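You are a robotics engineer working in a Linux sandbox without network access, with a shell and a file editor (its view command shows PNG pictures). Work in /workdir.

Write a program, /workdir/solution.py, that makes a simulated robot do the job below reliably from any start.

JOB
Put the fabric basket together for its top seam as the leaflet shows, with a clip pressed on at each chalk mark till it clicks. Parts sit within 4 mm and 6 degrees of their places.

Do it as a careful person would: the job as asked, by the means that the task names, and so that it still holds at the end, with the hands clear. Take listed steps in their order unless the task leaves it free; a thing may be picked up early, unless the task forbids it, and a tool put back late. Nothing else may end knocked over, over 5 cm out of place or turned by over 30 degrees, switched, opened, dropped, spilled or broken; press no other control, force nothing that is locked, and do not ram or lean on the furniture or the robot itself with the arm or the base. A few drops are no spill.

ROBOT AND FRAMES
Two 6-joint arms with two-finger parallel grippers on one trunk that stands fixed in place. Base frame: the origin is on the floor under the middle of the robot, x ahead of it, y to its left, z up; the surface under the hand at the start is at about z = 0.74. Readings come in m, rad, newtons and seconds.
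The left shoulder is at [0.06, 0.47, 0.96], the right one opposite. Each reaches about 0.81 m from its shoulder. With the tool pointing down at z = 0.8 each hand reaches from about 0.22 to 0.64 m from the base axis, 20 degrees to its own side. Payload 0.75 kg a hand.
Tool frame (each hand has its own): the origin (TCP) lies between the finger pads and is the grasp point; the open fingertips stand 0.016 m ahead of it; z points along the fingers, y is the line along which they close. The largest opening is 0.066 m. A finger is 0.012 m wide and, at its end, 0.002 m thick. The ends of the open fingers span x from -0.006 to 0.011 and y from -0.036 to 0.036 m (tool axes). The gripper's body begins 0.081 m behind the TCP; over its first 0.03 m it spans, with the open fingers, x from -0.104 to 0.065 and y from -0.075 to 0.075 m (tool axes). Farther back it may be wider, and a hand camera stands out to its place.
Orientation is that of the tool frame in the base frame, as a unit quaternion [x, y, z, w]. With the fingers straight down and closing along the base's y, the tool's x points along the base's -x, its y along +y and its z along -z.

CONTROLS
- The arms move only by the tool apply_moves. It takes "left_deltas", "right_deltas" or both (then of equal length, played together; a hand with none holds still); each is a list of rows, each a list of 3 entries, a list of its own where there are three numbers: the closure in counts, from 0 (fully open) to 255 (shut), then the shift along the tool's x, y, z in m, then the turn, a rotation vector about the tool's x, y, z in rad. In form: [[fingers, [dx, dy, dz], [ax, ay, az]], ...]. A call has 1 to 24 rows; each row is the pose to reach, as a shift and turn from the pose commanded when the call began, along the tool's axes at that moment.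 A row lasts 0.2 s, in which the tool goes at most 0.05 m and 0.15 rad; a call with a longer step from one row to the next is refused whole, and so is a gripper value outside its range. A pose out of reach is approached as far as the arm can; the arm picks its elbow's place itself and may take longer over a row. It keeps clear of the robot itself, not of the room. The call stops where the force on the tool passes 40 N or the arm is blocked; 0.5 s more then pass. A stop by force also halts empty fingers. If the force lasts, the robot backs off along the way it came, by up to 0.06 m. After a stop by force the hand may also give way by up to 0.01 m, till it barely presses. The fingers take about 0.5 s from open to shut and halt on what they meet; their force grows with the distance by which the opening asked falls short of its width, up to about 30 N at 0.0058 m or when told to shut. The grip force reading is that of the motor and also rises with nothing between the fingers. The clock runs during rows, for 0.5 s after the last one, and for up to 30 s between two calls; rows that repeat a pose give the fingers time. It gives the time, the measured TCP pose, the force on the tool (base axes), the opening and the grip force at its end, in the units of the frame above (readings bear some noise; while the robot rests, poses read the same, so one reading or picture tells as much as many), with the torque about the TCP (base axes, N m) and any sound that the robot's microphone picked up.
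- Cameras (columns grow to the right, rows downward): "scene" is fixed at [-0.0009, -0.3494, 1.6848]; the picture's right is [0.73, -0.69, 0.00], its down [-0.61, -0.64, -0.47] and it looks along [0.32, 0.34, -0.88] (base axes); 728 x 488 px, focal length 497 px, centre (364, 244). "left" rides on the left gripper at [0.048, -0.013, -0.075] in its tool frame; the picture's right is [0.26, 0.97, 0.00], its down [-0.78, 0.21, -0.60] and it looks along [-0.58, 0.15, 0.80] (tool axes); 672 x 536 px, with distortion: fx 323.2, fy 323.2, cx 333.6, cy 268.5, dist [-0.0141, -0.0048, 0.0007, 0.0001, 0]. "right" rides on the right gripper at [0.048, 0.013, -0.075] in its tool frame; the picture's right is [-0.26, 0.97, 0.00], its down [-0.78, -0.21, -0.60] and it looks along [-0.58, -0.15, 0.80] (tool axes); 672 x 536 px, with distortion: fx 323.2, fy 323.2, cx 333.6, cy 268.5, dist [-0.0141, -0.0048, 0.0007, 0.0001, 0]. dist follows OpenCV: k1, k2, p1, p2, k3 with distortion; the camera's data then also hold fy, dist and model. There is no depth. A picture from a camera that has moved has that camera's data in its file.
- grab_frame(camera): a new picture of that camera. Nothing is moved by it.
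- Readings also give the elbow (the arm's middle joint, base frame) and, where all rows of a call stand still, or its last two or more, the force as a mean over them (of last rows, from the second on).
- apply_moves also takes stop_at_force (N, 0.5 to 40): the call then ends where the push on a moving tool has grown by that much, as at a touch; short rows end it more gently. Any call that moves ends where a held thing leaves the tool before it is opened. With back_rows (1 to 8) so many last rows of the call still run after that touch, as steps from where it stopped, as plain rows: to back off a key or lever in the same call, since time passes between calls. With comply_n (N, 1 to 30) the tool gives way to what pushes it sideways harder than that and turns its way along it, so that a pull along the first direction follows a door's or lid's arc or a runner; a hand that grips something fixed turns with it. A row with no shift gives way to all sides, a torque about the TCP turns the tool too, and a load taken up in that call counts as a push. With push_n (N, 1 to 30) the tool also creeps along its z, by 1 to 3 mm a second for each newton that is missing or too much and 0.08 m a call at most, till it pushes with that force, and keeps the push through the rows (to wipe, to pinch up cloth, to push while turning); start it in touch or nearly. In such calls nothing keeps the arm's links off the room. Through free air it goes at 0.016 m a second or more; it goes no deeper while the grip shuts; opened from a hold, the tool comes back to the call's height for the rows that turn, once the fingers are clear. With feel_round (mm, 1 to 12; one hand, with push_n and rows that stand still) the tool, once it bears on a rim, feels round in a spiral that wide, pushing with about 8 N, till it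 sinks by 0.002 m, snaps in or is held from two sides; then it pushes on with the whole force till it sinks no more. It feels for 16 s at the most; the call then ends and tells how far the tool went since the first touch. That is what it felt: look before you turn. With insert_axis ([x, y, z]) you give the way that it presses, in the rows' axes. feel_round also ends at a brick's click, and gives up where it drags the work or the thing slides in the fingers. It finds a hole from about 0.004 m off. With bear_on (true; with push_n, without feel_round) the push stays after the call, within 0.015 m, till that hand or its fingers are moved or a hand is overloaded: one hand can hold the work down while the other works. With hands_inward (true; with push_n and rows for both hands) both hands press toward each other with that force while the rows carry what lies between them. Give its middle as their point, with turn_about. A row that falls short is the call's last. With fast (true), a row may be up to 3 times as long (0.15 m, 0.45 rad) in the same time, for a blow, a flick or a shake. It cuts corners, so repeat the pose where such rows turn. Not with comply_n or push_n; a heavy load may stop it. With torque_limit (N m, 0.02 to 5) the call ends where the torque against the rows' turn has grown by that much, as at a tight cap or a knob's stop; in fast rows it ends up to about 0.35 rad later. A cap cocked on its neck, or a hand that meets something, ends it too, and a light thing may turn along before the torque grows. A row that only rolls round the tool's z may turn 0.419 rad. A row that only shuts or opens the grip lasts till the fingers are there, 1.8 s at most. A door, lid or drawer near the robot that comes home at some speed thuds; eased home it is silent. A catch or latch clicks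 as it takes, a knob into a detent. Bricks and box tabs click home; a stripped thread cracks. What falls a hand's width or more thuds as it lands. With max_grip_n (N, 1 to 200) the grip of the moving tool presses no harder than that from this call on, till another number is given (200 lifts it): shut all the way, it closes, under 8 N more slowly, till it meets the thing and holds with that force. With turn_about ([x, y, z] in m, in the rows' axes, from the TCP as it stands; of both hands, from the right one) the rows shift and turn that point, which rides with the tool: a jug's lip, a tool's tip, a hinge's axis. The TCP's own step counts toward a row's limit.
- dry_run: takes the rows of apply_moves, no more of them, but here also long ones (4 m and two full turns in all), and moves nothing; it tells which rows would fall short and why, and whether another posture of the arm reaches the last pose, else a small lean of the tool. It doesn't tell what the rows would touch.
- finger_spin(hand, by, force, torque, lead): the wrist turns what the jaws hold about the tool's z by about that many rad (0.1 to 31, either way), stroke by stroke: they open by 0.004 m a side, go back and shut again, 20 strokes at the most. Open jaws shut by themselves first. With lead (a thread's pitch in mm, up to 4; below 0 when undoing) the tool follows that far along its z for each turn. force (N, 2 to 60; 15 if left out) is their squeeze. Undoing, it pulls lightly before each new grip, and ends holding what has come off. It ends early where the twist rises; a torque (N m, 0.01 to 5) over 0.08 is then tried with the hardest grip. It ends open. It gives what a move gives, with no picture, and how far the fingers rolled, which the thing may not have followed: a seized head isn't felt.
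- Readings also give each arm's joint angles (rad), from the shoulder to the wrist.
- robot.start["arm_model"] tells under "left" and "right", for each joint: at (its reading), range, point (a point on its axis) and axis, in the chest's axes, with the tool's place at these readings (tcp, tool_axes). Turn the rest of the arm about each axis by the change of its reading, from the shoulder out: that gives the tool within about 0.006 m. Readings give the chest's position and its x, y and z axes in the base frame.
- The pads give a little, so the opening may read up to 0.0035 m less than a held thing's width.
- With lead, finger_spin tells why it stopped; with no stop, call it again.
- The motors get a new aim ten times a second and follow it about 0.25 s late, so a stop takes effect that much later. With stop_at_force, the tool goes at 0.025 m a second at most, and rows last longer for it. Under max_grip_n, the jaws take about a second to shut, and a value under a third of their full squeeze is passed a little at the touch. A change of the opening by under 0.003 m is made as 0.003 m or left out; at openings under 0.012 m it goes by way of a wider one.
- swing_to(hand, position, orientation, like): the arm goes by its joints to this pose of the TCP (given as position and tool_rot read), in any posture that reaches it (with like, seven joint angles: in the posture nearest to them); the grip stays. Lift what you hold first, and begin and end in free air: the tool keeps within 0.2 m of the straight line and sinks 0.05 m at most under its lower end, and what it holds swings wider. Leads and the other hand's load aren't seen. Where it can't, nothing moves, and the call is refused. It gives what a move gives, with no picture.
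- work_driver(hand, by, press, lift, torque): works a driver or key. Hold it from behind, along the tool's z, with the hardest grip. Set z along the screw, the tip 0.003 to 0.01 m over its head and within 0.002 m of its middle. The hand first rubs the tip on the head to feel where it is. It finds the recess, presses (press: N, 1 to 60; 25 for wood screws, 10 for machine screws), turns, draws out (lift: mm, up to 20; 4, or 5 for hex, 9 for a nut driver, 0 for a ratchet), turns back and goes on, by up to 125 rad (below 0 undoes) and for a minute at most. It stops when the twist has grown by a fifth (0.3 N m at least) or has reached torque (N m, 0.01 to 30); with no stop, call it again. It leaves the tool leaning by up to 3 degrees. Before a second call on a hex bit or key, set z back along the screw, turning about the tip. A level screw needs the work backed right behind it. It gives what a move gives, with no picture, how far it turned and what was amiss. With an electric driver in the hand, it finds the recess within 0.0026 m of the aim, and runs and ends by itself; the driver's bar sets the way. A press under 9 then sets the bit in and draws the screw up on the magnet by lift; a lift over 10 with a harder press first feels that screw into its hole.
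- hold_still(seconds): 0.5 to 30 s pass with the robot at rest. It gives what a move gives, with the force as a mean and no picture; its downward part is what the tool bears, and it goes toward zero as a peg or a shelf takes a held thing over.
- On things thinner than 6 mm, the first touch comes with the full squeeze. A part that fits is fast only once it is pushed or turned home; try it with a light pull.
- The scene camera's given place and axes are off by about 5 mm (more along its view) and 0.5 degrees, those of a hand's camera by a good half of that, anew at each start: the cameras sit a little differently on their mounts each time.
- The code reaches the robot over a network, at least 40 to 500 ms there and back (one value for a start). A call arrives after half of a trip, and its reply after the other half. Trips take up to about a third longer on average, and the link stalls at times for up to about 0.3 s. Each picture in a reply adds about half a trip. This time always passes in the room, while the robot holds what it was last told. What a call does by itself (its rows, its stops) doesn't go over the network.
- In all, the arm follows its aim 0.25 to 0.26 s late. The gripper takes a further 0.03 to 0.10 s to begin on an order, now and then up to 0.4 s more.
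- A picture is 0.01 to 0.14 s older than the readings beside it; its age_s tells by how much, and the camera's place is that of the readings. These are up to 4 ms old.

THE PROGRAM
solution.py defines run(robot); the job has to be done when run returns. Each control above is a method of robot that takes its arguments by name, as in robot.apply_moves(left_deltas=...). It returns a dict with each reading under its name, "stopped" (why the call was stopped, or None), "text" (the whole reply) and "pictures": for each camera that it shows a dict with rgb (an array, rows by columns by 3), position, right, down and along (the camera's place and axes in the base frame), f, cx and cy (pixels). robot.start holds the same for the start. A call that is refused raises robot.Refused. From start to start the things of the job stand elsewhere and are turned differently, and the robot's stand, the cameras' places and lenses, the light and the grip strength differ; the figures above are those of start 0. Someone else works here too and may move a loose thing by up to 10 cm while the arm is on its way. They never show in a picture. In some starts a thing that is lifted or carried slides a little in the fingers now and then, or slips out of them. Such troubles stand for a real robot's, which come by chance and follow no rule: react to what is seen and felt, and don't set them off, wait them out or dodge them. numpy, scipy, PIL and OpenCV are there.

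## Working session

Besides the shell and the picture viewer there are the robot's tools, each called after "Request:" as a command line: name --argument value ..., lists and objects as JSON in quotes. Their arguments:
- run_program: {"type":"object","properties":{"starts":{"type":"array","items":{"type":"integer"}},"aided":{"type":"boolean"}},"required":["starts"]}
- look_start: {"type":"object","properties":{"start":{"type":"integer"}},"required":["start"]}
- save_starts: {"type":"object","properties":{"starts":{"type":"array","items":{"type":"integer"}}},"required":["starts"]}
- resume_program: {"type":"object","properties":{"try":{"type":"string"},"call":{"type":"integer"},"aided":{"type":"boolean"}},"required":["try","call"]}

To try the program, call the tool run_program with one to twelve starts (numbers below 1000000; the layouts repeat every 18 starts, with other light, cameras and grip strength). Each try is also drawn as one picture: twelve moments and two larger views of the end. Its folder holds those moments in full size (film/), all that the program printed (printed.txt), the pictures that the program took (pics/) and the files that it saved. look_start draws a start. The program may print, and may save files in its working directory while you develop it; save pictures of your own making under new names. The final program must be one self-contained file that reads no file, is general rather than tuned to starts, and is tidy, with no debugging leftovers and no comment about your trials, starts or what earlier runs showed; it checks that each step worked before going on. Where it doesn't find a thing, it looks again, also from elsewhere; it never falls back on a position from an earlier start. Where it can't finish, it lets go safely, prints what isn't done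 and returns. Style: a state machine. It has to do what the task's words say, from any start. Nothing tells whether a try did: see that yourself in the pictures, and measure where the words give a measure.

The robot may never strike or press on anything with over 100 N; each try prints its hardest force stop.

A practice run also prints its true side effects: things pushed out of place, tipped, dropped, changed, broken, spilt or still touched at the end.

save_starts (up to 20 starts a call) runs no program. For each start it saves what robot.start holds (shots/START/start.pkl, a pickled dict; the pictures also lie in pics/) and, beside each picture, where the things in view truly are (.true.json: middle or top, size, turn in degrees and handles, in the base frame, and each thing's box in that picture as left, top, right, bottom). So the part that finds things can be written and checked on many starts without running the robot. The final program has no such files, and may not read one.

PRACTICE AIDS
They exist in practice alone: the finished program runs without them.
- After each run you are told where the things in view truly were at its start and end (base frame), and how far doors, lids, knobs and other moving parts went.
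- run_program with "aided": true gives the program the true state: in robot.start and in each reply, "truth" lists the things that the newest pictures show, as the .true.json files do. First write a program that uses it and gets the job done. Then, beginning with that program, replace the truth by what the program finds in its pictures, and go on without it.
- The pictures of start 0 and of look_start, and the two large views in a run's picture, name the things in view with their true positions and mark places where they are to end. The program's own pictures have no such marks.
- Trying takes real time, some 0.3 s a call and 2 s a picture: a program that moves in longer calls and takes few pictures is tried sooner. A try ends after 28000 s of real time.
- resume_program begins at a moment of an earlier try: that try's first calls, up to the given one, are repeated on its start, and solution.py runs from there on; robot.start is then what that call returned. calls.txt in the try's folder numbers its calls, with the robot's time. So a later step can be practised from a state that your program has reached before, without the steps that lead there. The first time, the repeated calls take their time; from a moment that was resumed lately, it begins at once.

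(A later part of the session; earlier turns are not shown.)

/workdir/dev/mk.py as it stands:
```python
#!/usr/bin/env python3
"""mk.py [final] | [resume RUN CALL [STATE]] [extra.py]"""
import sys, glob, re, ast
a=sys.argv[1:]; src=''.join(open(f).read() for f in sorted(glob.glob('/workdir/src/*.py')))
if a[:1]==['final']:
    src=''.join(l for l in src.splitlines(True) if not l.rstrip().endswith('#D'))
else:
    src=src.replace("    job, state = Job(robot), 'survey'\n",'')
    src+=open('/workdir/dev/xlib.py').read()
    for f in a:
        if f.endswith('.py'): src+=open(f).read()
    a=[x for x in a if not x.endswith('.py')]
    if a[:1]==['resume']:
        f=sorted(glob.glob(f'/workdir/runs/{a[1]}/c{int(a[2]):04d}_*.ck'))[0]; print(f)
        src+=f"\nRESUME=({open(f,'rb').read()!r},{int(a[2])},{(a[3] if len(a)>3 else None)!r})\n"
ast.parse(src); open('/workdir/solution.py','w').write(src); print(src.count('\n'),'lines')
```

View /workdir/v/a.png

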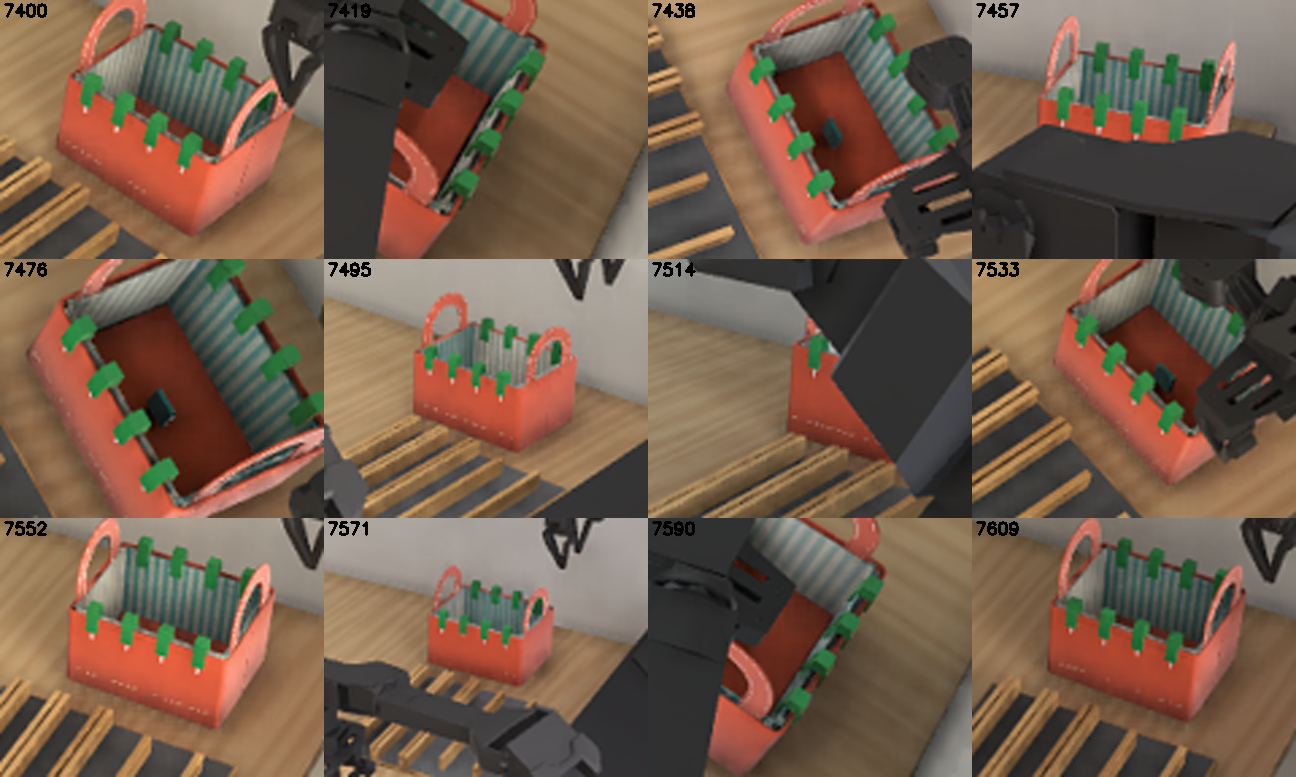

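```bash
cd /workdir && cp -r src keep/src_067 && python3 dev/mk.py final && cp solution.py keep/final_067.py && python3 dev/names.py; awk 'length>120' solution.py; sed -n 1,330p solution.py
```

```text
2193 lines
unused run
unused __mul__
unused __call__
"""Puts the fabric basket together for its top seam, as the leaflet shows.

The left hand sets the lining and then the base pad into the shell. The right hand stands the basket beside the rack,
slides the long stiffeners, the short stiffeners and the handles into the gap between shell and lining, and presses
a clip on at each chalk mark till it clicks.

Things are found by fitting their models to the pictures of the hand cameras. The job is a state machine (class Job):
each state checks its result, and a setback leads through `recover` to a new try, at last to `give_up`.
"""
from contextlib import suppress
from functools import lru_cache
from itertools import product

import numpy as np
import cv2
from scipy.optimize import least_squares
from scipy.spatial.transform import Rotation

rad = np.radians
DOWN = np.diag([-1.0, 1.0, -1.0])
UP = np.array([0.0, 0.0, 1.0])


# ---------------------------------------------------------------- geometry

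def turn(vector):
    return cv2.Rodrigues(np.asarray(vector, float))[0]


def turn_of(R):
    return Rotation.from_matrix(R).as_rotvec()


def rx(a):
    return turn([a, 0, 0])


def ry(a):
    return turn([0, a, 0])


def rz(a):
    return turn([0, 0, a])


def unit(v):
    return v / (np.linalg.norm(v, axis=-1, keepdims=True) + 1e-12)


def wrap(a, period=2 * np.pi):
    return (a + period / 2) % period - period / 2


class Pose:
    """A rigid placement: position p and rotation R."""

    def __init__(self, p=(0, 0, 0), R=None):
        self.p = np.array(p, float)
        self.R = np.eye(3) if R is None else np.array(R, float)

    def __mul__(self, other):
        return Pose(self.p + self.R @ other.p, self.R @ other.R)

    def __call__(self, points):
        return np.asarray(points, float) @ self.R.T + self.p

    def inv(self):
        return Pose(-self.R.T @ self.p, self.R.T)

    def shifted(self, *d):
        return Pose(self.p + np.ravel(d), self.R)

    def turned(self, R, about):
        """Turned by R, given in the outer axes, about an outer point."""
        return Pose(about + R @ (self.p - about), R @ self.R)

    def toward(self, other, share):
        return Pose(self.p + share * (other.p - self.p),
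                    self.R @ turn(share * turn_of(self.R.T @ other.R)))

    def apart(self, other):
        return np.linalg.norm(self.p - other.p), np.linalg.norm(turn_of(self.R.T @ other.R))

    @property
    def yaw(self):
        return np.arctan2(self.R[1, 0], self.R[0, 0])

    @property
    def tilt(self):
        return np.arccos(np.clip(self.R[2, 2], -1, 1))


def flat(x, y, z, yaw=0.0):
    return Pose([x, y, z], rz(yaw))


HALF_TURN = flat(0, 0, 0, np.pi)
FLIPS = (Pose(), HALF_TURN)


# ---------------------------------------------------------------- pictures


def ramp(x, low, high):
    return np.clip((x - low) / (high - low), 0, 1)


class Shot:
    """A picture with its camera model and soft colour classes."""

    def __init__(self, picture, camera=None, balance=(1, 1, 1)):
        self.rgb = picture['rgb'] * np.array(balance, np.float32)
        self.h, self.w = self.rgb.shape[:2]
        u, _, v = np.linalg.svd(np.column_stack([picture[k] for k in ('right', 'down', 'along')]))
        self.camera = camera or Pose(picture['position'], u @ v)
        self.f = np.array([picture['f'], picture.get('fy', picture['f'])])
        self.c = np.array([picture['cx'], picture['cy']]) - 0.5
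        self.dist = np.array(picture.get('dist', np.zeros(5)), float)
        self.free = np.ones((self.h, self.w), np.float32)
        self.maps = {}

    def distort(self, x):
        k1, k2, p1, p2, k3 = self.dist
        a, b = x[..., 0], x[..., 1]
        r2 = np.minimum(a * a + b * b, 4.0)
        k = 1 + r2 * (k1 + r2 * (k2 + r2 * k3))
        return np.stack([a * k + 2 * p1 * a * b + p2 * (r2 + 2 * a * a),
                         b * k + p1 * (r2 + 2 * b * b) + 2 * p2 * a * b], -1)

    def project(self, points):
        x = (points - self.camera.p) @ self.camera.R
        return self.distort(x[..., :2] / np.maximum(x[..., 2:], 1e-3)) * self.f + self.c

    def rays(self, pixels):
        seen = (np.asarray(pixels, float) - self.c) / self.f
        x = seen.copy()
        for _ in range(4):
            x += seen - self.distort(x)
        return unit(np.concatenate([x, np.ones_like(x[..., :1])], -1) @ self.camera.R.T)

    def on_level(self, pixels, z):
        d = self.rays(pixels)
        return self.camera.p + d * (z - self.camera.p[2]) / np.minimum(d[..., 2:], -1e-3)

    def sample(self, image, pixels):
        at = np.asarray(pixels, np.float32)
        rows = at.reshape(-1, at.shape[-2] if at.ndim > 2 else 1, 2)
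        got = cv2.remap(image, rows, None, cv2.INTER_LINEAR, borderMode=cv2.BORDER_CONSTANT)
        return got.reshape(at.shape[:-1] + image.shape[2:])

    def uncovered(self, things):
        """The part of the picture that neither the fingers nor some things hide."""
        free = self.free.copy()
        for model, pose in things:
            for at in np.clip(self.project(pose(model.corners)), -2000, 2000):
                cv2.fillConvexPoly(free, cv2.convexHull(np.round(at).astype(np.int32)), 0)
        return free

    def colour(self, name):
        if name not in self.maps:
            r, g, b = cv2.split(cv2.GaussianBlur(self.rgb, (0, 0), 0.7))
            top = np.maximum(np.maximum(r, g), b) + 8
            if name == 'red':
                m = ramp((r - g) / top, 0.16, 0.3) * ramp((g - b) / np.maximum(r - b, 1), 0.5, 0.3)
            elif name == 'deep red':
                m = self.colour('red') * ramp((r - g) / top, 0.15, 0.45)
            elif name == 'bleached':
                m = ramp(b, 140, 180) * ramp(r - b, 0, 20)
            elif name == 'sunlit red':
                m = np.maximum(self.colour('deep red'), self.colour('bleached'))
            elif name == 'lit red':
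                m = (r - g / 2) / 70
            elif name == 'pink':
                m = ramp((r + b - 2 * g) / top, -0.02, 0.2)
            elif name == 'green':
                m = ramp((g - r) / top, 0.02, 0.2) * ramp((g - b) / top, 0.06, 0.17)
            elif name == 'glare':
                m = ramp(np.minimum(r, b), 130, 190) * ramp((np.minimum(g, b) - r) / top, -0.08, -0.02)
            elif name == 'stripes':
                level = np.log(r + 15)
                slope = np.hypot(cv2.Sobel(level, -1, 1, 0), cv2.Sobel(level, -1, 0, 1))
                busy = cv2.medianBlur(np.clip(400 * slope, 0, 255).astype(np.uint8), 11)
                m = ramp(busy, 32.0, 70.0) * ramp(cv2.GaussianBlur((r - b) / top, (0, 0), 2), 0.27, 0.17)
            elif name == 'felt':
                m = ramp((r - b) / top, 0.2, 0.05) * ramp(g / np.percentile(g[self.free > 0], 70), 0.85, 0.65)
            elif name == 'cool':
                m = ramp((r - g) / top, 0.4, 0.0)
            elif name == 'warm':
                m = ramp((r - b) / top, 0.0, 0.4)
            elif name == 'light':
                m = np.log(g + 12) / 1.2
            self.maps[name] = m.astype(np.float32)
        return self.maps[name]


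CORNERS = np.array([[x, y, z] for x in (-0.5, 0.5) for y in (-0.5, 0.5) for z in (0, 1)])
BOX_EDGES = np.array([(a, b) for a in range(8) for b in range(a) if a ^ b in (1, 2, 4)])


class Model:
    """A rigid thing made of blocks (given in mm), with the outline samples that a camera may see of it."""

    def __init__(self, spacing=4.0):
        self.spacing = spacing
        self.blocks, self.rows = [], []

    def block(self, low, high, kind, rounding=0.0, outline='xyz', margin=0.0, spacing=None, place=Pose()):
        low, high, r = np.minimum(low, high), np.maximum(low, high), rounding
        self.blocks.append((place((low + high) / 2) / 1000, (high - low) / 2000, place.R, kind))
        for axis in ['xyz'.index(a) for a in outline]:
            i, j = (axis + 1) % 3, (axis + 2) % 3
            for si in (-1, 1):
                for sj in (-1, 1):
                    a = np.zeros(3)
                    a[i] = high[i] - r if si > 0 else low[i] + r
                    a[j] = high[j] - r if sj > 0 else low[j] + r
                    b = a.copy()
                    a[axis], b[axis] = low[axis] + r + margin, high[axis] - r - margin
                    self.edge(place(a), place(b), si * place.R[:, i], sj * place.R[:, j], r, kind, spacing)
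        return self

    def edge(self, a, b, n1, n2, r, kind, spacing=None):
        """An edge between faces with the normals n1 and n2, rounded with radius r about a-b."""
        a, b = np.array(a, float), np.array(b, float)
        n = max(1, int(round(np.linalg.norm(b - a) / (spacing or self.spacing))))
        for s in (np.arange(n) + 0.5) / n:
            self.rows.append(((a + s * (b - a)) / 1000, unit(b - a), n1, n2, r / 1000, kind))

    def done(self):
        self.P, self.T, self.N1, self.N2, self.r, self.of = (np.array(c) for c in zip(*self.rows))
        self.middle, self.half, self.axes, self.kind = (np.array(c) for c in zip(*self.blocks))
        spans = (2 * CORNERS - [0, 0, 1]) * self.half[:, None]
        self.corners = self.middle[:, None] + spans @ self.axes.transpose(0, 2, 1)
        self.bounds = np.array([self.corners.min((0, 1)), self.corners.max((0, 1))])
        return self

    def hit(self, origin, d):
        """Distance to, and kind of, the first block along each ray."""
        start = np.einsum('bi,bij->bj', origin - self.middle, self.axes)
        way = (d @ self.axes).transpose(1, 0, 2)
        inv = 1 / np.where(np.abs(way) < 1e-9, 1e-9, way)
        t1, t2 = (-self.half - start) * inv, (self.half - start) * inv
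        near, far = np.minimum(t1, t2).max(2), np.maximum(t1, t2).min(2)
        near = np.where((near < far) & (near > 0), near, np.inf)
        first = near.argmin(1)
        depth = near[np.arange(len(d)), first]
        return depth, np.where(np.isfinite(depth), self.kind[first], '')

    def depth_in(self, points):
        """How deep each point lies in the model; outside, minus its distance."""
        d = np.abs(((points[None] - self.middle[:, None]) @ self.axes)) - self.half[:, None]
        return -(np.linalg.norm(np.maximum(d, 0), axis=2) + np.minimum(d.max(2), 0)).min(0)


# What tells the inner side of an outline from its outer side: a colour class and its sign.
CONTRAST = {('red', ''): ('red', 1), ('red', 'cloth'): ('cool', -1), ('red', 'gap'): ('light', 1),
            ('chalk', 'red'): ('cool', 1), ('chalk', 'rim'): ('cool', 1), ('rim', ''): ('lit red', 1),
            ('cloth', ''): (None, 0), ('cloth', 'red'): ('cool', 1),
            ('cloth', 'gap'): ('light', 1), ('tab', 'red'): ('cool', 1), ('green', ''): ('green', 1),
            ('card', ''): (None, 0), ('card', 'red'): ('cool', 1), ('card', 'wood'): ('warm', -1),
            ('card', 'gap'): ('light', 1), ('card', 'felt'): ('light', 1),
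            ('strap', ''): ('pink', 1), ('strap', 'red'): (None, 0),
            ('wood', 'felt'): ('warm', 1), ('felt', 'wood'): ('warm', -1)}


def outline(shot, model, pose, others=()):
    """The visible outline samples: model points, picture places, outward normals, contrasts."""
    eye = pose.inv()(shot.camera.p)
    view = unit(model.P - eye)
    rim = (view * model.N1).sum(1) * (view * model.N2).sum(1) < 0
    T, r, of = model.T[rim], model.r[rim], model.of[rim]
    out = unit(np.cross(T, view[rim]))
    out *= np.sign((out * (model.N1 + model.N2)[rim]).sum(1))[:, None]
    P = model.P[rim] + r[:, None] * out
    if len(P) == 0:
        return P, P[:, :2], P[:, :2], []
    at = shot.project(pose(P))
    along = shot.project(pose(P + 0.001 * T)) - at
    normal = unit(along[:, ::-1] * [1, -1])
    normal *= np.sign((normal * (shot.project(pose(P + 0.001 * out)) - at)).sum(1))[:, None]
    depth = np.linalg.norm(P - eye, axis=1)
    keep = (shot.sample(shot.free, at) > 0.99) & (np.linalg.norm(along, axis=1) > 0.05 / depth)
    keep &= (pose(P) - shot.camera.p) @ shot.camera.R[:, 2] > 0.02
    P, of, at, normal, depth, out, r = (x[keep] for x in (P, of, at, normal, depth, out, r))
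    sides = []
    for offset in (-0.0003 + 0 * r, 0.0004 + 0.42 * r + 0.002 * depth):
        rays = unit(pose(P + offset[:, None] * out) - shot.camera.p)
        best, kind = np.full(len(P), np.inf), np.full(len(P), '', 'U8')
        for thing, place in ((model, pose),) + tuple(others):
            t, k = thing.hit(place.inv()(shot.camera.p), rays @ place.R)
            kind, best = np.where(t < best, k, kind), np.minimum(t, best)
        sides.append((best, kind))
    (near, inner), (beside, outer) = sides
    rules = [CONTRAST.get((a, b), CONTRAST.get((a, '')) if a != b else None) for a, b in zip(of, outer)]
    keep = (inner == of) & (near > depth - 0.02) & (beside > depth - 0.004)
    keep &= np.array([x is not None for x in rules], bool)
    return P[keep], at[keep], normal[keep], [x for x, k in zip(rules, keep) if k]


def edge_scores(shot, at, normal, rules, reach):
    """Along each sample's normal, in half pixels: the offsets, how well an edge fits there, and the colours."""
    s = np.arange(-reach - 3, reach + 3.25, 0.5)
    tangent = normal[:, ::-1] * [1, -1]
    lines = [at[:, None] + s[None, :, None] * normal[:, None] + k * tangent[:, None] for k in (-1, 0, 1)]
    rgb = sum(shot.sample(shot.rgb, x) for x in lines) / 3
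    a, b = rgb[:, 5:-7], rgb[:, 7:-5]
    change = np.linalg.norm(b - a, axis=2) / (0.5 * (a + b).max(2) + 25)
    score = np.tanh(4 * change) + 0.3 * np.minimum(change, 1)

    def fall(name, rows):
        m = sum(shot.sample(shot.colour(name), x[rows]) for x in lines) / 3
        return (m[:, 2:-10] + m[:, 4:-8] - m[:, 8:-4] - m[:, 10:-2]) / 2

    for name in {r[0] for r in rules} - {None}:
        rows = np.array([r[0] == name for r in rules])
        drop = np.array([r[1] for r in rules])[rows, None] * fall(name, rows)
        if name == 'red':
            drop += 0.7 * np.maximum(fall('bleached', rows), 0)
        score[rows] = score[rows] * 0.6 * ramp(drop, -0.15, 0.3) + 0.5 * ramp(drop, 0, 0.9)
    return s[6:-6], score * (shot.sample(shot.free, lines[1])[:, 6:-6] > 0.99), rgb


def find_edges(shot, at, normal, rules, reach):
    """For each sample, the offset of the best edge along its normal, and how clear that edge is."""
    s, score, rgb = edge_scores(shot, at, normal, rules, reach)
    best = (score * np.exp(-0.5 * (s / (1.2 * reach)) ** 2)).argmax(1)
    rows = np.arange(len(at))
    clear = score[rows, best] * (best > 0) * (best < len(s) - 1)
    window = rgb[rows[:, None], best[:, None] + np.arange(13)]
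    across = unit(window[:, 9:12].mean(1) - window[:, 1:4].mean(1))
```

```bash
cd /workdir && sed -n 330,790p solution.py
```

```text
    across = unit(window[:, 9:12].mean(1) - window[:, 1:4].mean(1))
    slope = np.maximum((np.diff(window, axis=1) * across[:, None]).sum(2), 0) ** 2 + 1e-6
    place = (np.arange(12) - 5.5) / 2
    offset = np.zeros(len(at))
    for _ in range(3):
        weight = slope * np.exp(-0.5 * ((place - offset[:, None]) / 1.3) ** 2)
        offset = (weight * place).sum(1) / weight.sum(1)
    return s[best] + offset, clear


def best_shift(s, score, J, middle, spread):
    """The small move that puts the most samples on edges at once, by a narrowing random search."""
    chance = np.random.default_rng(0)
    cover = np.linalg.inv(J.T @ J / len(J) / (0.4 * s[-1]) ** 2 + np.diag(spread ** -2))
    x, rows = np.zeros(6), np.arange(len(J))
    for _ in range(9):
        tries = x + chance.standard_normal((500, 6)) @ np.linalg.cholesky(cover).T
        tries[0] = x
        blur = np.clip(0.35 * np.sqrt(((J @ cover) * J).sum(1).mean()), 0.5, 4)
        wide = cv2.dilate(score, np.ones((1, 2 * int(blur) + 1)))
        soft = np.pad(cv2.GaussianBlur(wide, (0, 1), blur, sigmaY=0.1), ((0, 0), (1, 1)))
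        cells = np.clip(np.round(2 * (tries @ J.T - s[0])).astype(int) + 1, 0, len(s) + 1)
        merit = 0.6 * soft[rows, cells].sum(1) - 0.5 * (((tries - middle) / spread) ** 2).sum(1)
        elite = tries[np.argsort(-merit)[:20]]
        x = 0.5 * (elite[0] + elite.mean(0))
        cover = 0.2 * cover + 0.8 * (elite - x).T @ (elite - x) / len(elite)
    return x


class Fit:
    """A fitted pose, with the share and number of the outline samples that lie on edges."""

    def __init__(self, pose, share=0.0, count=0):
        self.pose, self.share, self.count = pose, share, count

    def merit(self, penalty=2.0):
        """The samples that lie on edges, less a multiple of those that don't."""
        return self.count * (1 + penalty - penalty / self.share) if self.count else -np.inf


def fit_outline(shot, model, pose, spread, reaches=(14, 6), others=(), anchor=None, pivot=(0, 0, 0)):
    """Moves a model until its outline lies on the picture's edges.

    spread: how far it may plausibly lie from the anchor, along (m) and about (rad) its own axes at the pivot.
    reaches: the widths (pixels) of the searches before the fine fit.
    """
    centre, spread = Pose(pivot), np.array(spread, float)
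    anchor = (anchor or pose) * centre
    result = Fit(pose)

    def slopes():
        now = shot.project(pose(P))
        ways = list(np.eye(3)) + [np.cross(e, P - centre.p) for e in np.eye(3)]
        off = (pose * centre).inv() * anchor
        J = np.stack([((shot.project(pose(P + 1e-5 * d)) - now) * normal).sum(1) / 1e-5 for d in ways], 1)
        return now, J, np.r_[off.p, turn_of(off.R)]

    for stage, reach in enumerate(tuple(reaches) + (2.5, 2)):
        P, at, normal, rules = outline(shot, model, pose, others)
        if len(P) < 8:
            return Fit(pose)
        if stage < len(reaches):
            s, score, _ = edge_scores(shot, at, normal, rules, reach)
            x = best_shift(s, score.astype(np.float32), *slopes()[1:], spread)
            pose = pose * centre * Pose(x[:3], turn(x[3:])) * centre.inv()
            continue
        offset, clear = find_edges(shot, at, normal, rules, reach)
        goal = at + offset[:, None] * normal
        trust = ramp(clear, 0.1, 0.5)
        for width in (2.0, 1.3, 0.9, 0.7):
            now, J, middle = slopes()
            miss = ((goal - now) * normal).sum(1)
            weight = trust / (1 + (miss / width) ** 2) ** 2 / (0.5 + width) ** 2
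            x = np.linalg.solve(J.T @ (J * weight[:, None]) + np.diag(spread ** -2),
                                J.T @ (weight * miss) + middle / spread ** 2)
            pose = pose * centre * Pose(x[:3], turn(x[3:])) * centre.inv()
        good = (np.abs(miss) < 1.2) & (trust > 0.3)
        result = Fit(pose, good.mean(), int(good.sum()))
    return result


def box_sums(shot, images, size, places, level):
    """Sums of quarter-size images over the silhouettes of an upright box at many places (x, y, yaw), in m2."""
    c = CORNERS * size
    cos, sin = np.cos(places[:, 2:]), np.sin(places[:, 2:])
    corners = np.stack([places[:, :1] + cos * c[:, 0] - sin * c[:, 1], places[:, 1:2] + sin * c[:, 0] + cos * c[:, 1],
                        level + c[:, 2] + 0 * cos], -1)
    depth = (corners - shot.camera.p) @ shot.camera.R[:, 2]
    at = (shot.project(corners) / 4).astype(np.float32)
    h, w = images[0].shape
    top, bottom = np.clip(at[..., 1].min(1), 0, h - 0.01), np.clip(at[..., 1].max(1), 0, h - 0.01)
    rows = top[:, None] + (bottom - top)[:, None] * np.linspace(0.04, 0.96, 12, dtype=np.float32)
    a, b = at[:, BOX_EDGES[:, 0], None], at[:, BOX_EDGES[:, 1], None]
    t = (rows[:, None] - a[..., 1]) / (b[..., 1] - a[..., 1] + 1e-4)
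    x, crossed = a[..., 0] + t * (b[..., 0] - a[..., 0]), (t >= 0) & (t <= 1)
    left = np.clip(np.where(crossed, x, w).min(1), 0, w).round().astype(int)
    right = np.maximum(np.clip(np.where(crossed, x, 0).max(1), 0, w).round().astype(int), left)
    scale = (bottom - top) * (4 * depth.mean(1) / shot.f[0]) ** 2 * (depth.min(1) > 0.03)
    totals = [np.pad(image.cumsum(1), ((0, 0), (1, 0))) for image in images]
    return [(total[rows.astype(int), right] - total[rows.astype(int), left]).mean(1) * scale for total in totals]


def search_box(shot, colour, size, level, around, reach=0.22, count=3):
    """The likeliest places of an upright box of some colour, within reach of a point."""
    size, halo = np.array(size), np.array([0.04, 0.04, 0.03])
    images = [cv2.resize(m, None, fx=0.25, fy=0.25, interpolation=cv2.INTER_AREA)
              for m in (shot.colour(colour) * shot.free, shot.free)]

    def merit(places):
        inside, area = box_sums(shot, images, size, places, level)
        wide, = box_sums(shot, images[:1], size + halo, places, level - 0.015)
        return inside - 0.4 * area - 0.5 * (wide - inside)

    def grid(xs, yaws):
        return np.stack(np.meshgrid(xs, xs, yaws), -1).reshape(-1, 3)

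    places = grid(np.arange(-reach, reach + 0.01, 0.025), rad(np.arange(0, 180, 22.5))) + [around[0], around[1], 0]
    merits, found = merit(places), []
    for _ in range(count):
        best = places[merits.argmax()]
        merits[(np.hypot(*(places - best)[:, :2].T) < 0.06) & (np.abs(wrap(places[:, 2] - best[2], np.pi)) < 0.6)] = -1
        for step in (0.008, 0.003):
            near = best + grid(np.arange(-2, 3) * step, np.arange(-2, 3) * step * 15)
            best = near[merit(near).argmax()]
        found.append(flat(best[0], best[1], level, best[2]))
    return found


class Patch:
    """A picture around a point, as evidence for a green thing: 1 for, -1 against, 0 where it may be hidden."""

    def __init__(self, shot, point, per_mm, others=()):
        self.shot, self.point, self.half = shot, point, int(50 * per_mm)
        self.reach = int(27 * per_mm)
        distance = np.linalg.norm(point - shot.camera.p)
        self.step = shot.f[0] / ((point - shot.camera.p) @ shot.camera.R[:, 2]) / 1000 / per_mm
        self.centre = shot.project(point)
        cells = np.arange(-self.half, self.half + 1)
        at = self.centre + self.step * np.stack(np.meshgrid(cells, cells), -1)
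        self.green = shot.sample(shot.colour('green'), at)
        seen = shot.sample(shot.free, at) * (1 - 0.8 * shot.sample(shot.colour('glare'), at))
        rays = shot.rays(at[::3, ::3])
        for model, pose in others:
            depth, _ = model.hit(pose.inv()(shot.camera.p), rays.reshape(-1, 3) @ pose.R)
            level = shot.camera.p[2] + depth * rays[..., 2].ravel()
            hidden = ((depth < distance + 0.004) & (level > point[2] - 0.012)).reshape(rays.shape[:2])
            seen = seen * (1 - cv2.resize(cv2.dilate(hidden.astype(np.float32), np.ones((2, 2))), seen.shape))
        self.evidence = (self.green - (1 - self.green) * seen).astype(np.float32)
        self.area = per_mm ** -2

    def silhouette(self, model, pose, half):
        mask = np.zeros((2 * half + 1,) * 2, np.uint8)
        for at in (self.shot.project(pose(model.corners)) - self.centre) / self.step + half:
            cv2.fillConvexPoly(mask, cv2.convexHull(np.round(8 * at).astype(np.int32)), 1, cv2.LINE_8, 3)
        return mask.astype(np.float32)

    def scores(self, model, poses, shifts, slack):
        """The evidence (mm2) inside the silhouette, for each pose and each shift of it; slack is in cells."""
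        at = (self.shot.project(self.point + shifts) - self.centre) / self.step + self.half - self.reach
        masks = (self.silhouette(model, pose, self.reach) for pose in poses)
        sums = (cv2.matchTemplate(self.evidence, mask, cv2.TM_CCORR) for mask in masks)
        return self.area * np.array([self.shot.sample(cv2.dilate(s, np.ones((2 * slack + 1,) * 2)), at) for s in sums])

    def overlap(self, model, pose):
        """The share of the silhouette and of the green just around it on which both agree."""
        mask = self.silhouette(model, pose, self.half)
        near = cv2.dilate(mask, np.ones((self.reach // 3,) * 2))
        both = (mask * self.green).sum()
        return both / ((mask * np.abs(self.evidence)).sum() + ((near - mask) * self.green).sum() + 30 / self.area)


def best_match(patches, model, poses, shifts, slack=0, bonus=0.0):
    """The pose, shifted, whose silhouettes agree best with all patches, and its number."""
    scores = sum(patch.scores(model, poses, shifts, slack) for patch in patches) + bonus
    i, j = np.unravel_index(scores.argmax(), scores.shape)
    return poses[i].shifted(shifts[j]), i


def lattice(reach, step, a=(1, 0, 0), b=(0, 1, 0)):
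    s = np.arange(-reach, reach + step / 2, step)
    return (s[:, None, None] * a + s[None, :, None] * b).reshape(-1, 3)


# ---------------------------------------------------------------- the parts (mm, origin under the middle)

TABLE, BOARD, RAIL, MAT, RIM = 0.74, 0.748, 0.753, 0.748, 0.1
MARKS = (-63, -21, 21, 63)
CLIP_RAILS, SLOTS = (-108, -48), (12, 66, 116)


def add_shell(m):
    m.block((-94, -69, 0), (94, 69, 4), 'red', outline='')
    for s in (-1, 1):
        m.block((-92, s * 70, 0.4), (92, s * 67, 100), 'red', 1.4, 'x', 5)
        m.block((s * 95, -67, 0.4), (s * 92, 67, 100), 'red', 1.4, 'y', 5)
        for x in MARKS:
            m.block((x - 1.35, s * 70.4, 72), (x + 1.35, s * 66.6, 100.4), 'chalk', spacing=3)
        for t in (-1, 1):
            m.edge((s * 88.7, t * 63.7, 6), (s * 88.7, t * 63.7, 94), (s, 0, 0), (0, t, 0), 6.3, 'red')
    return m


def mouth_model():
    """The inner edge of the shell's rim, and the chalk marks on it."""
    m = Model()
    for yaw, along, out in ((0, 87, 68.5), (180, 87, 68.5), (90, 62, 93.5), (270, 62, 93.5)):
        wall = flat(0, 0, 98.6, rad(yaw))
        m.block((-along - 5, out - 1.5, -1.4), (along + 5, out + 1.5, 1.4), 'rim', outline='', place=wall)
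        m.edge(wall((-along, out, 0)), wall((along, out, 0)),
               wall.R @ [0, -0.1, 1], wall.R @ [0, -0.1, -1], 1.4, 'rim', 3)
    for x, s in product(MARKS, (-1, 1)):
        m.block((x - 1.35, s * 70.4, 97), (x + 1.35, s * 66.6, 100.4), 'chalk', outline='y', spacing=1.3)
    return m.done()


def add_lining(m, z=0, ribs='xyz'):
    m.block((-87, -62, z), (87, 62, z + 3), 'cloth', outline='')
    for s in (-1, 1):
        m.block((-87, s * 63.5, z), (87, s * 61, z + 96), 'cloth', 1.1, 'x', 9)
        m.block((s * 88.5, -62, z), (s * 86, 62, z + 96), 'cloth', 1.1, 'y', 9)
        for t in (-1, 1):
            m.block((s * 86.5, t * 63.5, z + 5), (s * 78.5, t * 66.5, z + 94), 'cloth', 1, ribs)
            m.block((s * 88.5, t * 61.5, z + 5), (s * 91.5, t * 53.5, z + 94), 'cloth', 1, ribs)
    return m


def add_pad(m):
    m.block((-83.5, -58.5, 0), (83.5, 58.5, 4), 'red', 1.5, 'xy', 3)
    return m.block((-13, -2, 4), (13, 2, 34), 'tab', 1, spacing=2)


def basket_model(padded):
    m = add_lining(add_shell(Model()), 4, 'xy')
    for s in (-1, 1):
        m.block((-92, s * 67, 4), (92, s * 63.5, 94), 'gap', outline='')
        m.block((s * 92, -67, 4), (s * 88.5, 67, 94), 'gap', outline='')
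    if padded:
        m.block((-83.5, -58.5, 7), (83.5, 58.5, 11), 'red', outline='')
    return m.done()


def rack_model():
    m = Model(8).block((-142.5, -142.5, 0), (142.5, 142.5, 7.9), 'wood', outline='')
    m.block((-140.3, -140.3, 7.9), (140.3, 140.3, 8), 'felt', outline='xy', margin=3)
    for x in CLIP_RAILS:
        m.block((x - 4.2, -119.5, 8), (x + 4.2, 119.5, 32), 'wood', 0.6, 'xyz', 1.5)
    for x in SLOTS:
        for s in (-1, 1):
            m.block((x + s * 1.7, -140, 8), (x + s * 9, 140, 30), 'wood', 0.6, 'y', 2)
    return m.done()


def card_model(length, height):
    return Model(2.5).block((-length / 2, -1, 0), (length / 2, 1, height), 'card', 0.2, margin=0.5).done()


def handle_model():
    m = Model(2.5)
    for s in (-1, 1):
        m.block((s * 32, -1, 0), (s * 52, 1, 52), 'strap', 0.2, 'z', 0.5)
        for t in (-1, 1):
            m.edge((s * 33, t * 0.8, 0.2), (s * 51, t * 0.8, 0.2), (0, t, 0), (0, 0, -1), 0.2, 'strap')
    for a in rad(np.arange(-85, 90, 10)):
        m.block((-4.6, -1, 32), (4.6, 1, 52), 'strap', 0.2, 'x', 1.5, 3.5, Pose([0, 0, 52], ry(a)))
    return m.done()


def clip_model():
    m = Model(1.5).block((-7, -6, 19), (7, 6, 33), 'green', 0.1).block((-7, -7, 19), (7, 7, 22.75), 'green', 0.1, 'z')
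    for s in (-1, 1):
        m.block((-7, s * 5.5, 3), (7, s * 8, 21), 'green', 0.1, 'xz')
        m.block((-7, s * 6.7, 0), (7, s * 8, 3), 'green', 0.1)
    return m.done()


SHELL, LINING, PAD = add_shell(Model()).done(), add_lining(Model()).done(), add_pad(Model()).done()
MOUTH, LINED, BASKET = mouth_model(), basket_model(False), basket_model(True)
RACK, CLIP, HANDLE = rack_model(), clip_model(), handle_model()
LONG_CARD, SHORT_CARD = card_model(154, 92), card_model(104, 58)


def obstacle(*blocks):
    m = Model().block(*blocks[0], 'solid', outline='z', spacing=1000)
    for low, high in blocks[1:]:
        m.block(low, high, 'solid', outline='')
    return m.done()


WALLS = ([((-95, s * 61, 0), (95, s * 71, 100)) for s in (-1, 1)]
         + [((s * 86, -70, 0), (s * 95, 70, 100)) for s in (-1, 1)])
BASKET_BULK = obstacle(((-95, -70, 0), (95, 70, 11)), ((-15, -4, 0), (15, 4, 42)), *WALLS)
HANDLE_BULK = obstacle(((-52, -3, 0), (52, 3, 82)), ((-38, -3, 0), (38, 3, 104)))
CLIP_BULK, SPOT_BULK = obstacle(((-7, -8, 0), (7, 8, 33))), obstacle(((-14, -14, 0), (14, 14, 43)))
SHELL_BULK, MAT_BULK = obstacle(*WALLS), obstacle(((-260, -180, 0), (260, 180, 110)))
HAND_BULK = obstacle(((-106, -76, -230), (66, 76, 16)))
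SIDE_WALL = obstacle(((-600, -700, 0), (600, -432, 800)))
PLATE = obstacle(((-400, -700, 0), (184, 700, 92))), flat(0, 0, TABLE)
STREWN_BULK = obstacle(((-200, -190, 0), (0, 230, 46)))


def rim_pattern(points):
    """For places (mm) on the rim's level: masks of the shell, the open gap, the lining, the marks and the borders."""
    x, y = np.abs(points[..., 0]), np.abs(points[..., 1])
    u, v = x - 88.7, y - 63.7
    out = np.hypot(np.maximum(u, 0), np.maximum(v, 0)) + np.minimum(np.maximum(u, v), 0) - 3.3
    into = 4.5 - np.hypot(np.maximum(x - 84, 0), np.maximum(y - 59, 0))
    ribs = (np.abs(x - 82.5) < 4) & (np.abs(y - 65) < 1.5) | (np.abs(x - 90) < 1.5) & (np.abs(y - 57.5) < 4)
    shell, chalk = np.abs(out - 1.5) < 1.5, np.abs(np.abs(x - 42) - 21) < 1.35
    borders = [b & (side * (x - y - 25) > 0) for b in (np.abs(out - 4) < 1, np.abs(into - 3.5) < 1) for side in (-1, 1)]
    gap, lining = (out < 0) & (into < 0) & ~ribs, (np.abs(into - 1.25) < 1.25) | ribs
    return [shell & ~chalk, gap, lining, shell & chalk] + borders


def match_rim(shot, basket, spot, others, half=36, reach=12):
    """Shifts the basket till the pattern of its rim around a spot explains the picture's colours best.

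    half is in mm, reach in quarters of a mm. The share of the fit is that of the colours' variance.
    """
    cells = np.arange(-4 * half, 4 * half + 1) / 4
    grid = np.stack(np.meshgrid(cells, cells, [0]), -1)[:, :, 0] + 1000 * spot
    at = shot.project(basket(grid / 1000))
    seen = cv2.erode(shot.sample(shot.uncovered(others), at), np.ones((2 * reach + 1,) * 2)) > 0.99
    masks = [(m & seen).astype(np.float32)[reach:-reach, reach:-reach] for m in rim_pattern(grid)]
    n = np.array([m.sum() + 1e-3 for m in masks])[:, None, None]
    r, g, _ = cv2.split(shot.sample(shot.rgb, at))
    explained = total = 0
    for image in (np.maximum(r, g), np.maximum(r - g, 0)):
        sums = np.array([cv2.matchTemplate(image, m, cv2.TM_CCORR) for m in masks])
        mean = sums.sum(0) ** 2 / n.sum()
        explained += (sums ** 2 / n).sum(0) - mean
        total += cv2.matchTemplate(image ** 2, sum(masks), cv2.TM_CCORR) - mean
    shifts = lattice(reach / 4000, 0.00025, (0, 1, 0), (1, 0, 0))
    shares, area = (explained / (total + 1)).ravel(), n[:3].min() / 16
    best = (shares - 4000 * max(1, 80 / area) * (shifts ** 2).sum(1)).argmax()
    return Fit(basket * Pose(shifts[best]), shares[best], int(area))


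def match_marks(shot, basket, seats):
    """Shifts the basket along its length till the chalk marks of some seats lie on pale spots of its rim."""
    shifts = np.arange(-0.009, 0.0091, 0.00025)
    marks = np.array([[(seat.p[0], np.sign(seat.p[1]) * y, RIM) for y in (0.0677, 0.0685, 0.0693)] for seat in seats])
    along = (shifts[:, None] + [-0.003, 0.003, -0.0004, 0.0004])[..., None] * [1, 0, 0]
    pale = shot.sample(shot.colour('cool'), shot.project(basket(marks[:, :, None, None] + along)))
    nearness = np.minimum(1, 0.13 / np.linalg.norm(basket(marks[:, 0]) - shot.camera.p, axis=1))
    score = nearness @ ramp(pale[..., 2:].min(3) - pale[..., :2].max(3), 0.15, 0.7).max(1)
    best = (score * np.exp(-0.5 * (shifts / 0.008) ** 2)).argmax()
    if score[best] < 0.7:
        return basket
    peak = (score > 0.6 * score[best]) & (np.abs(shifts - shifts[best]) < 0.0025)
    return basket * Pose([shifts[peak].mean(), 0, 0])


# ---------------------------------------------------------------- the hand as its camera sees it

OPEN, WIDE, AJAR = 0.066, 0.046, 0.026


def camera_mount(side):
    s = 1 if side == 'right' else -1
    u, _, v = np.linalg.svd(np.array([[-0.2565 * s, 0.9665, 0.001], [-0.7763, -0.206 * s, -0.5957],
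                                      [-0.5759, -0.153 * s, 0.803]]).T)
    return Pose([0.0483, 0.0127 * s, -0.0748], u @ v)


# A finger in mm of the tool frame, y counted outward from its pad: hulls, then three straight edges.
FINGER_HULLS = (
    [(9, 0, 14), (-2, 0, 14), (9, 1.5, 14), (-2, 1.5, 14), (14.5, 12, -14), (14, 1, -14), (-22, 4, -48), (-22, 20, -48),
     (14, 2, -48), (14, 24, -48)],
    [(x, y, z) for x, z, low, high in ((14.5, -16, 1, 12), (22, -42, 4, 24), (27.5, -48, 5, 27), (28, -54, 5, 27),
                                       (20, -64, 3, 27), (-24, -64, 3, 27)) for y in (low, high)],
    [(x, y, z) for x, z in ((19, -58), (19, -70), (-30, -58), (-30, -70)) for y in (-2, 34)])
FINGER_EDGES = (((6.5, 0, 13.6), (0.5, -0.15, 13.3), 12), ((-3.4, 0.4, 9), (-16.3, 3.8, -30), 20),
                ((9.6, 1.1, 10), (14, 10.3, -11), 20))


def hide_fingers(shot, tool, gap, margin=5):
    mask = np.zeros((shot.h, shot.w), np.uint8)
    for s in (-1, 1):
        for hull in FINGER_HULLS:
            at = shot.project(tool(np.array(hull) * [1, s, 1] / 1000 + [0, s * gap / 2, 0]))
            cv2.fillConvexPoly(mask, cv2.convexHull(np.round(at).astype(np.int32)), 1)
    mask = cv2.dilate(mask, cv2.getStructuringElement(cv2.MORPH_ELLIPSE, (2 * margin + 1,) * 2))
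    mask[:2] = mask[-2:] = mask[:, :2] = mask[:, -2:] = 1
    shot.free = (1 - mask).astype(np.float32)


def white_balance(picture, side):
    """The gains that give the open fingers their usual grey."""
    shot = Shot(picture, camera_mount(side))
    hide_fingers(shot, Pose(), OPEN, 0)
    grey = np.median(shot.rgb[cv2.erode(1 - shot.free, np.ones((15, 15))) > 0.5], 0) + 1
    return np.clip(np.array([1.06, 1, 0.97]) * grey[1] / grey, 0.85, 1.15) ** 0.8


def find_mount(picture, side):
    """Where the camera sits on the hand, from the edges of the open fingers."""
    shot, nominal = Shot(picture), camera_mount(side)
    P, T, inner = [], [], []
    for s, (a, b, n) in product((-1, 1), FINGER_EDGES):
        line = np.linspace(a, b, n) * [1, s, 1] / 1000 + [0, s * OPEN / 2, 0]
        P.append(line)
        T.append(np.tile(line[-1] - line[0], (n, 1)))
        inner.append(np.tile([0.002, s * (OPEN / 2 + 0.003), -0.005], (n, 1)))
    P, T, inner = np.vstack(P), np.vstack(T), np.vstack(inner)
    spread = np.array([0.002, 0.002, 0.003, 0.007, 0.007, 0.007])

    def seen(x, points=P):
        shot.camera = Pose(nominal.p + x[:3], turn(x[3:]) @ nominal.R)
        return shot.project(points)

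    def fit_from(x):
        for reach in (18, 8, 4, 2):
            at = seen(x)
            normal = unit((seen(x, P + 0.01 * T) - at)[:, ::-1] * [1, -1])
            normal *= np.sign(((at - seen(x, inner)) * normal).sum(1))[:, None]
            J = np.stack([((seen(x + 1e-6 * e) - at) * normal).sum(1) / 1e-6 for e in np.eye(6)], 1)
            offset, clear = find_edges(shot, at, normal, [('light', -1)] * len(P), reach)
            for width in np.geomspace(reach, max(0.2 * reach, 0.7), 5):
                miss = offset + ((at - seen(x)) * normal).sum(1)
                weight = ramp(clear, 0.05, 0.3) / (1 + (miss / width) ** 2) / (1 + width) ** 2
                x = x + np.linalg.solve(J.T @ (J * weight[:, None]) + np.diag(spread ** -2),
                                        J.T @ (weight * miss) - x / spread ** 2)
        return Fit(Pose(nominal.p + x[:3], turn(x[3:]) @ nominal.R), np.mean(clear * (np.abs(miss) < 1.5)))

    starts = (np.r_[nominal.R @ [a, 0, b], 0, 0, 0] for a, b in product((-0.004, 0, 0.004), (-0.006, 0, 0.006)))
    return max(map(fit_from, starts), key=lambda fit: fit.share).pose


@lru_cache
def hand_points(gap):
    """Points on the hand's surface (tool frame), and the room that each of them needs."""
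    sections = np.array([(16, -3, 9, 0, 2), (-14, -11, 15, 0, 12), (-48, -22, 28, 3, 27), (-78, -22, 22, 0, 32)])
    points = []
    for z in (16, 12, 8, 3, -3, -10, -20, -30, -40, -50, -64):
        _, x0, x1, y0, y1 = (np.interp(-z, -sections[:, 0], column) for column in sections.T)
        points += [(x, s * (500 * gap + y), z) for x in np.linspace(x0, x1, 4) for y in (y0, y1) for s in (-1, 1)]
    for low, high in (((-22, -76, -102), (22, 76, -78)), ((40, -28, -92), (66, 28, -68)),
                      ((-106, -30, -140), (-48, 30, -88)), ((-32, -34, -215), (32, 34, -102))):
        ticks = (np.linspace(a, b, int((b - a) / 16) + 2) for a, b in zip(low, high))
        box = np.stack(np.meshgrid(*ticks), -1).reshape(-1, 3)
        points += list(box[((box == low) | (box == high)).any(1)])
    points = np.array(points) / 1000
    return points, np.interp(-points[:, 2], (-0.016, 0.08), (0.0005, 0.006))


def clearance(pose, gap, obstacles, carried=np.zeros((0, 3))):
    """How much room (m) the hand has to spare at a pose, with the points that it carries."""
    points, need = hand_points(gap)
    points, need = pose(np.vstack([points, carried])), np.r_[need, np.zeros(len(carried))]
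    room = points[:, 2] - TABLE
    for model, place in obstacles:
        local = place.inv()(points)
        near = (np.abs(local - model.bounds.mean(0)) < np.ptp(model.bounds, axis=0) / 2 + 0.03).all(1)
        if near.any():
            room[near] = np.minimum(room[near], -model.depth_in(local[near]))
    return min(0.024, (room - need).min())


# ---------------------------------------------------------------- the arms

SHOULDER = {'left': np.array([0.06, 0.47, 0.96]), 'right': np.array([0.06, -0.47, 0.96])}
```

View /workdir/start0/pics/000_scene.png

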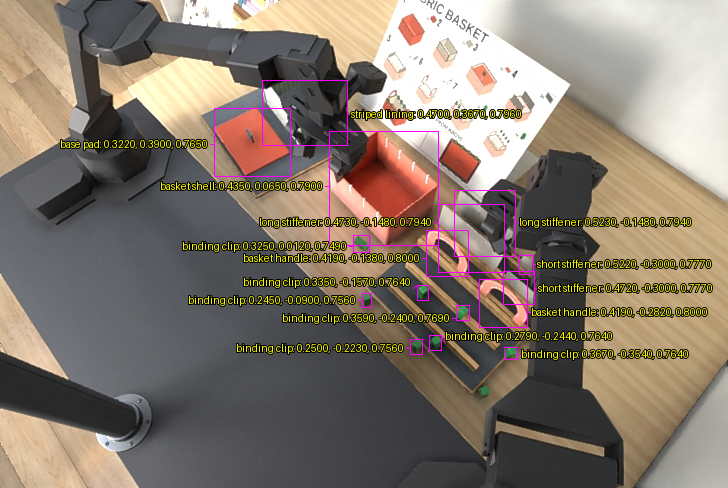

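```bash
cd /workdir && cat src/f_clips.py | grep -v '#D$'; ls *.png v/*leaf* keep 2>/dev/null | head -30
```

```text
# ---------------------------------------------------------------- clips

CLIP_MIDDLE = np.array([0, 0, 0.018])
ATTITUDES = {'upright': Pose(), 'on its side': Pose([-0.018, 0, 0.007], ry(rad(90))),
             'on a leg': Pose([0, 0.018, 0.0113], rx(rad(99))), 'on its head': Pose([0, 0, 0.033], rx(np.pi))}

# How a clip is put down on its way to being pressed on, the lean of the next grip and its next attitude; best first.
STAGES = (('upright', 0, None), ('on its side', 47, 'upright'), ('on a leg', 50, 'upright'),
          ('on its side', 90, 'on its side'), ('on its head', 135, 'on its side'), ('on a leg', 98, 'on a leg'))


def green_spots(shot):
    """The places of green blobs that have about the size of a clip."""
    _, _, stats, middles = cv2.connectedComponentsWithStats((shot.colour('green') > 0.6).astype(np.uint8))
    spots = shot.on_level(middles[1:], TABLE + 0.021)
    area = stats[1:, 4] * (1000 * np.linalg.norm(spots - shot.camera.p, axis=1) / shot.f[0]) ** 2
    return spots[(area > 70) & (area < 2500)]


class Clip:
    """A loose clip: its attitude, and the level frame that it rests on."""

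    def __init__(self, attitude, base, share=1.0):
        self.attitude, self.base, self.share = attitude, base, share

    @property
    def pose(self):
        return self.base * ATTITUDES[self.attitude]

    @property
    def middle(self):
        return self.pose(CLIP_MIDDLE)


def floor_misfit(points, levels, rack):
    """For places and the levels that a clip would rest on there: 0 where the rack allows that, else 1."""
    x, y, _ = rack.inv()(points).T
    out = np.maximum(np.abs(x), np.abs(y)) - 0.1425
    astride = (np.abs(x[:, None] - np.array(CLIP_RAILS) / 1000).min(1) < 0.005) & (np.abs(y) < 0.125)
    return 1.0 - np.select([levels == TABLE, levels == BOARD], [out > -0.003, out < 0.006], astride)


def match_clip(shots, spot, rack, others, reach=0.016):
    """The clip near a spot, from its silhouettes in some pictures."""
    point = np.r_[spot[:2], TABLE + 0.02]
    kinds = [(name, yaw) for name in ATTITUDES
             for yaw in rad(np.arange(0, 360 if name in ('on its side', 'on a leg') else 180, 15))]
    levels = np.repeat([TABLE, BOARD, RAIL], len(lattice(reach, 0.001)))
    shifts = np.tile(lattice(reach, 0.001), (3, 1)) + (levels - BOARD)[:, None] * UP
    poses = [Clip(name, flat(*point[:2], BOARD, yaw)).pose for name, yaw in kinds]
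    patches = [Patch(shot, point, 1.2, others) for shot in shots]
    scores = sum(patch.scores(CLIP, poses, shifts, 1) for patch in patches)
    scores -= 25 * len(shots) * floor_misfit(point + shifts, levels, rack)
    found = []
    for i in np.argsort(-scores.max(1))[:6]:
        base = flat(*point[:2], BOARD, kinds[i][1]).shifted(shifts[scores[i].argmax()])
        each = [refine_clip(shot, Clip(kinds[i][0], base), others, 0.0025, 9) for shot in shots]
        each[-1].share = np.mean([clip.share for clip in each])
        yaw = np.mean([wrap(clip.base.yaw - base.yaw) for clip in each]) + base.yaw
        found.append(Clip(kinds[i][0], flat(*each[-1].base.p, yaw), each[-1].share))
    return max(found, key=lambda clip: clip.share)


def refine_clip(shot, clip, others, reach, swing):
    """A clip's place and turn from one picture, within reach (m) and swing (degrees) of what is known."""
    patch = Patch(shot, clip.middle, 2, others)
    poses = [Clip(clip.attitude, clip.base * flat(0, 0, 0, a)).pose for a in rad(np.arange(-swing, swing + 1, 3))]
    pose, _ = best_match([patch], CLIP, poses, lattice(reach, 0.0005))
    return Clip(clip.attitude, pose * ATTITUDES[clip.attitude].inv(), patch.overlap(CLIP, pose))


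def pinpoint_clip(shot, clip, others):
    """A clip's place from close by, where its size also tells if the arm's own height is amiss."""
    clip = refine_clip(shot, clip, others, 0.008, 0)
    fit = fit_outline(shot, CLIP, clip.pose, (0.005, 0.005, 0.005, 0.02, 0.02, 0.02), (5, 3), pivot=CLIP_MIDDLE)
    shift = fit.pose(CLIP_MIDDLE) - clip.middle
    trust = 0.45 * ramp(fit.share, 0.5, 0.85) * (abs(shift[2]) < 0.008)
    return Clip(clip.attitude, clip.base.shifted(trust * shift), clip.share)


def held_clip(shot, tool, held):
    """Where a clip sits between the pads, in whose plane it may have slid or turned since it was gripped."""
    guess = tool * held
    middle, angles = guess(CLIP_MIDDLE), np.r_[-32:-7:4, 0, 8:33:4]
    shifts = lattice(0.009, 0.00075, tool.R[:, 0], tool.R[:, 2])
    patch = Patch(shot, middle, 2)
    pose, _ = best_match([patch], CLIP, [guess.turned(turn(rad(a) * tool.R[:, 1]), middle) for a in angles], shifts,
                         bonus=-6000 * np.linalg.norm(shifts, axis=1) - 1.5 * np.abs(angles)[:, None])
    fit = fit_outline(shot, CLIP, pose, (0.0005, 0.0005, 0.0002, 0.01, 0.003, 0.005), (3,), pivot=CLIP_MIDDLE)
    fit.share = patch.overlap(CLIP, fit.pose)
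    return fit


FINGERTIP = np.array([0.003, 0, 0.016])


def clip_grip(closing, lean):
    """A tool pose in a clip's frame. closing 0 or 180: across its legs; lean 0: from over its head (degrees)."""
    R = rz(rad(closing)) @ ry(rad(lean)) @ DOWN
    if closing % 180:
        aim = [0, 0, 0.025] + 0.002 * R[:, 2]
    else:
        aim = [0, 0, 0.0255] if abs(lean) <= 20 else [0, 0, 0.014] + 0.002 * R[:, 2]
    return Pose(aim - R @ FINGERTIP, R)


CLIP_GRIPS = [clip_grip(closing, lean) for closing in (0, 180, 90, 270)
              for lean in (range(-115, 116, 5) if closing % 180 else range(-180, 180, 5))]


def askew_grips(clip, obstacles):
    """Pinches from any side, for which the fingers open wide; they serve to lay a clip down elsewhere."""
    tools = [Pose(clip.middle, rz(rad(yaw)) @ ry(rad(lean)) @ DOWN) * Pose(0.002 * UP - FINGERTIP)
             for yaw in range(0, 360, 15) for lean in (0, 30, -30, 42, -42, 54, -54)]
    return [clip.pose.inv() * tool for tool in tools if clearance(tool, WIDE, obstacles) > -0.001]


def slope(tool):
    """How far (degrees) the fingers are from pointing straight down."""
    return 180 - np.degrees(tool.tilt)


def can_rest(attitude, grip):
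    """Whether a grip can take a clip from the bare table in some attitude, or put it there."""
    tool = flat(0, 0, TABLE) * attitude * grip
    return abs(tool.R[2, 1]) < 0.2 and slope(tool) < 56 and clearance(tool, AJAR, []) > 0


@lru_cache
def onward_grips(stage):
    """The grips that take a clip from one of its stages on to an earlier one."""
    attitude, lean, after = STAGES[stage]
    grips = [g for g in CLIP_GRIPS if abs(slope(g) - lean) < 9 and can_rest(ATTITUDES[attitude], g)]
    if after is None:
        return [g for g in grips if abs(g.R[1, 1]) > 0.9]
    return [g for g in grips if any(can_rest(ATTITUDES[after] * flip, g) for flip in FLIPS)]
keep:
final_049.py
final_055.py
final_065.py
final_067.py
src_042
src_043
src_045
src_055
src_065
src_067
```

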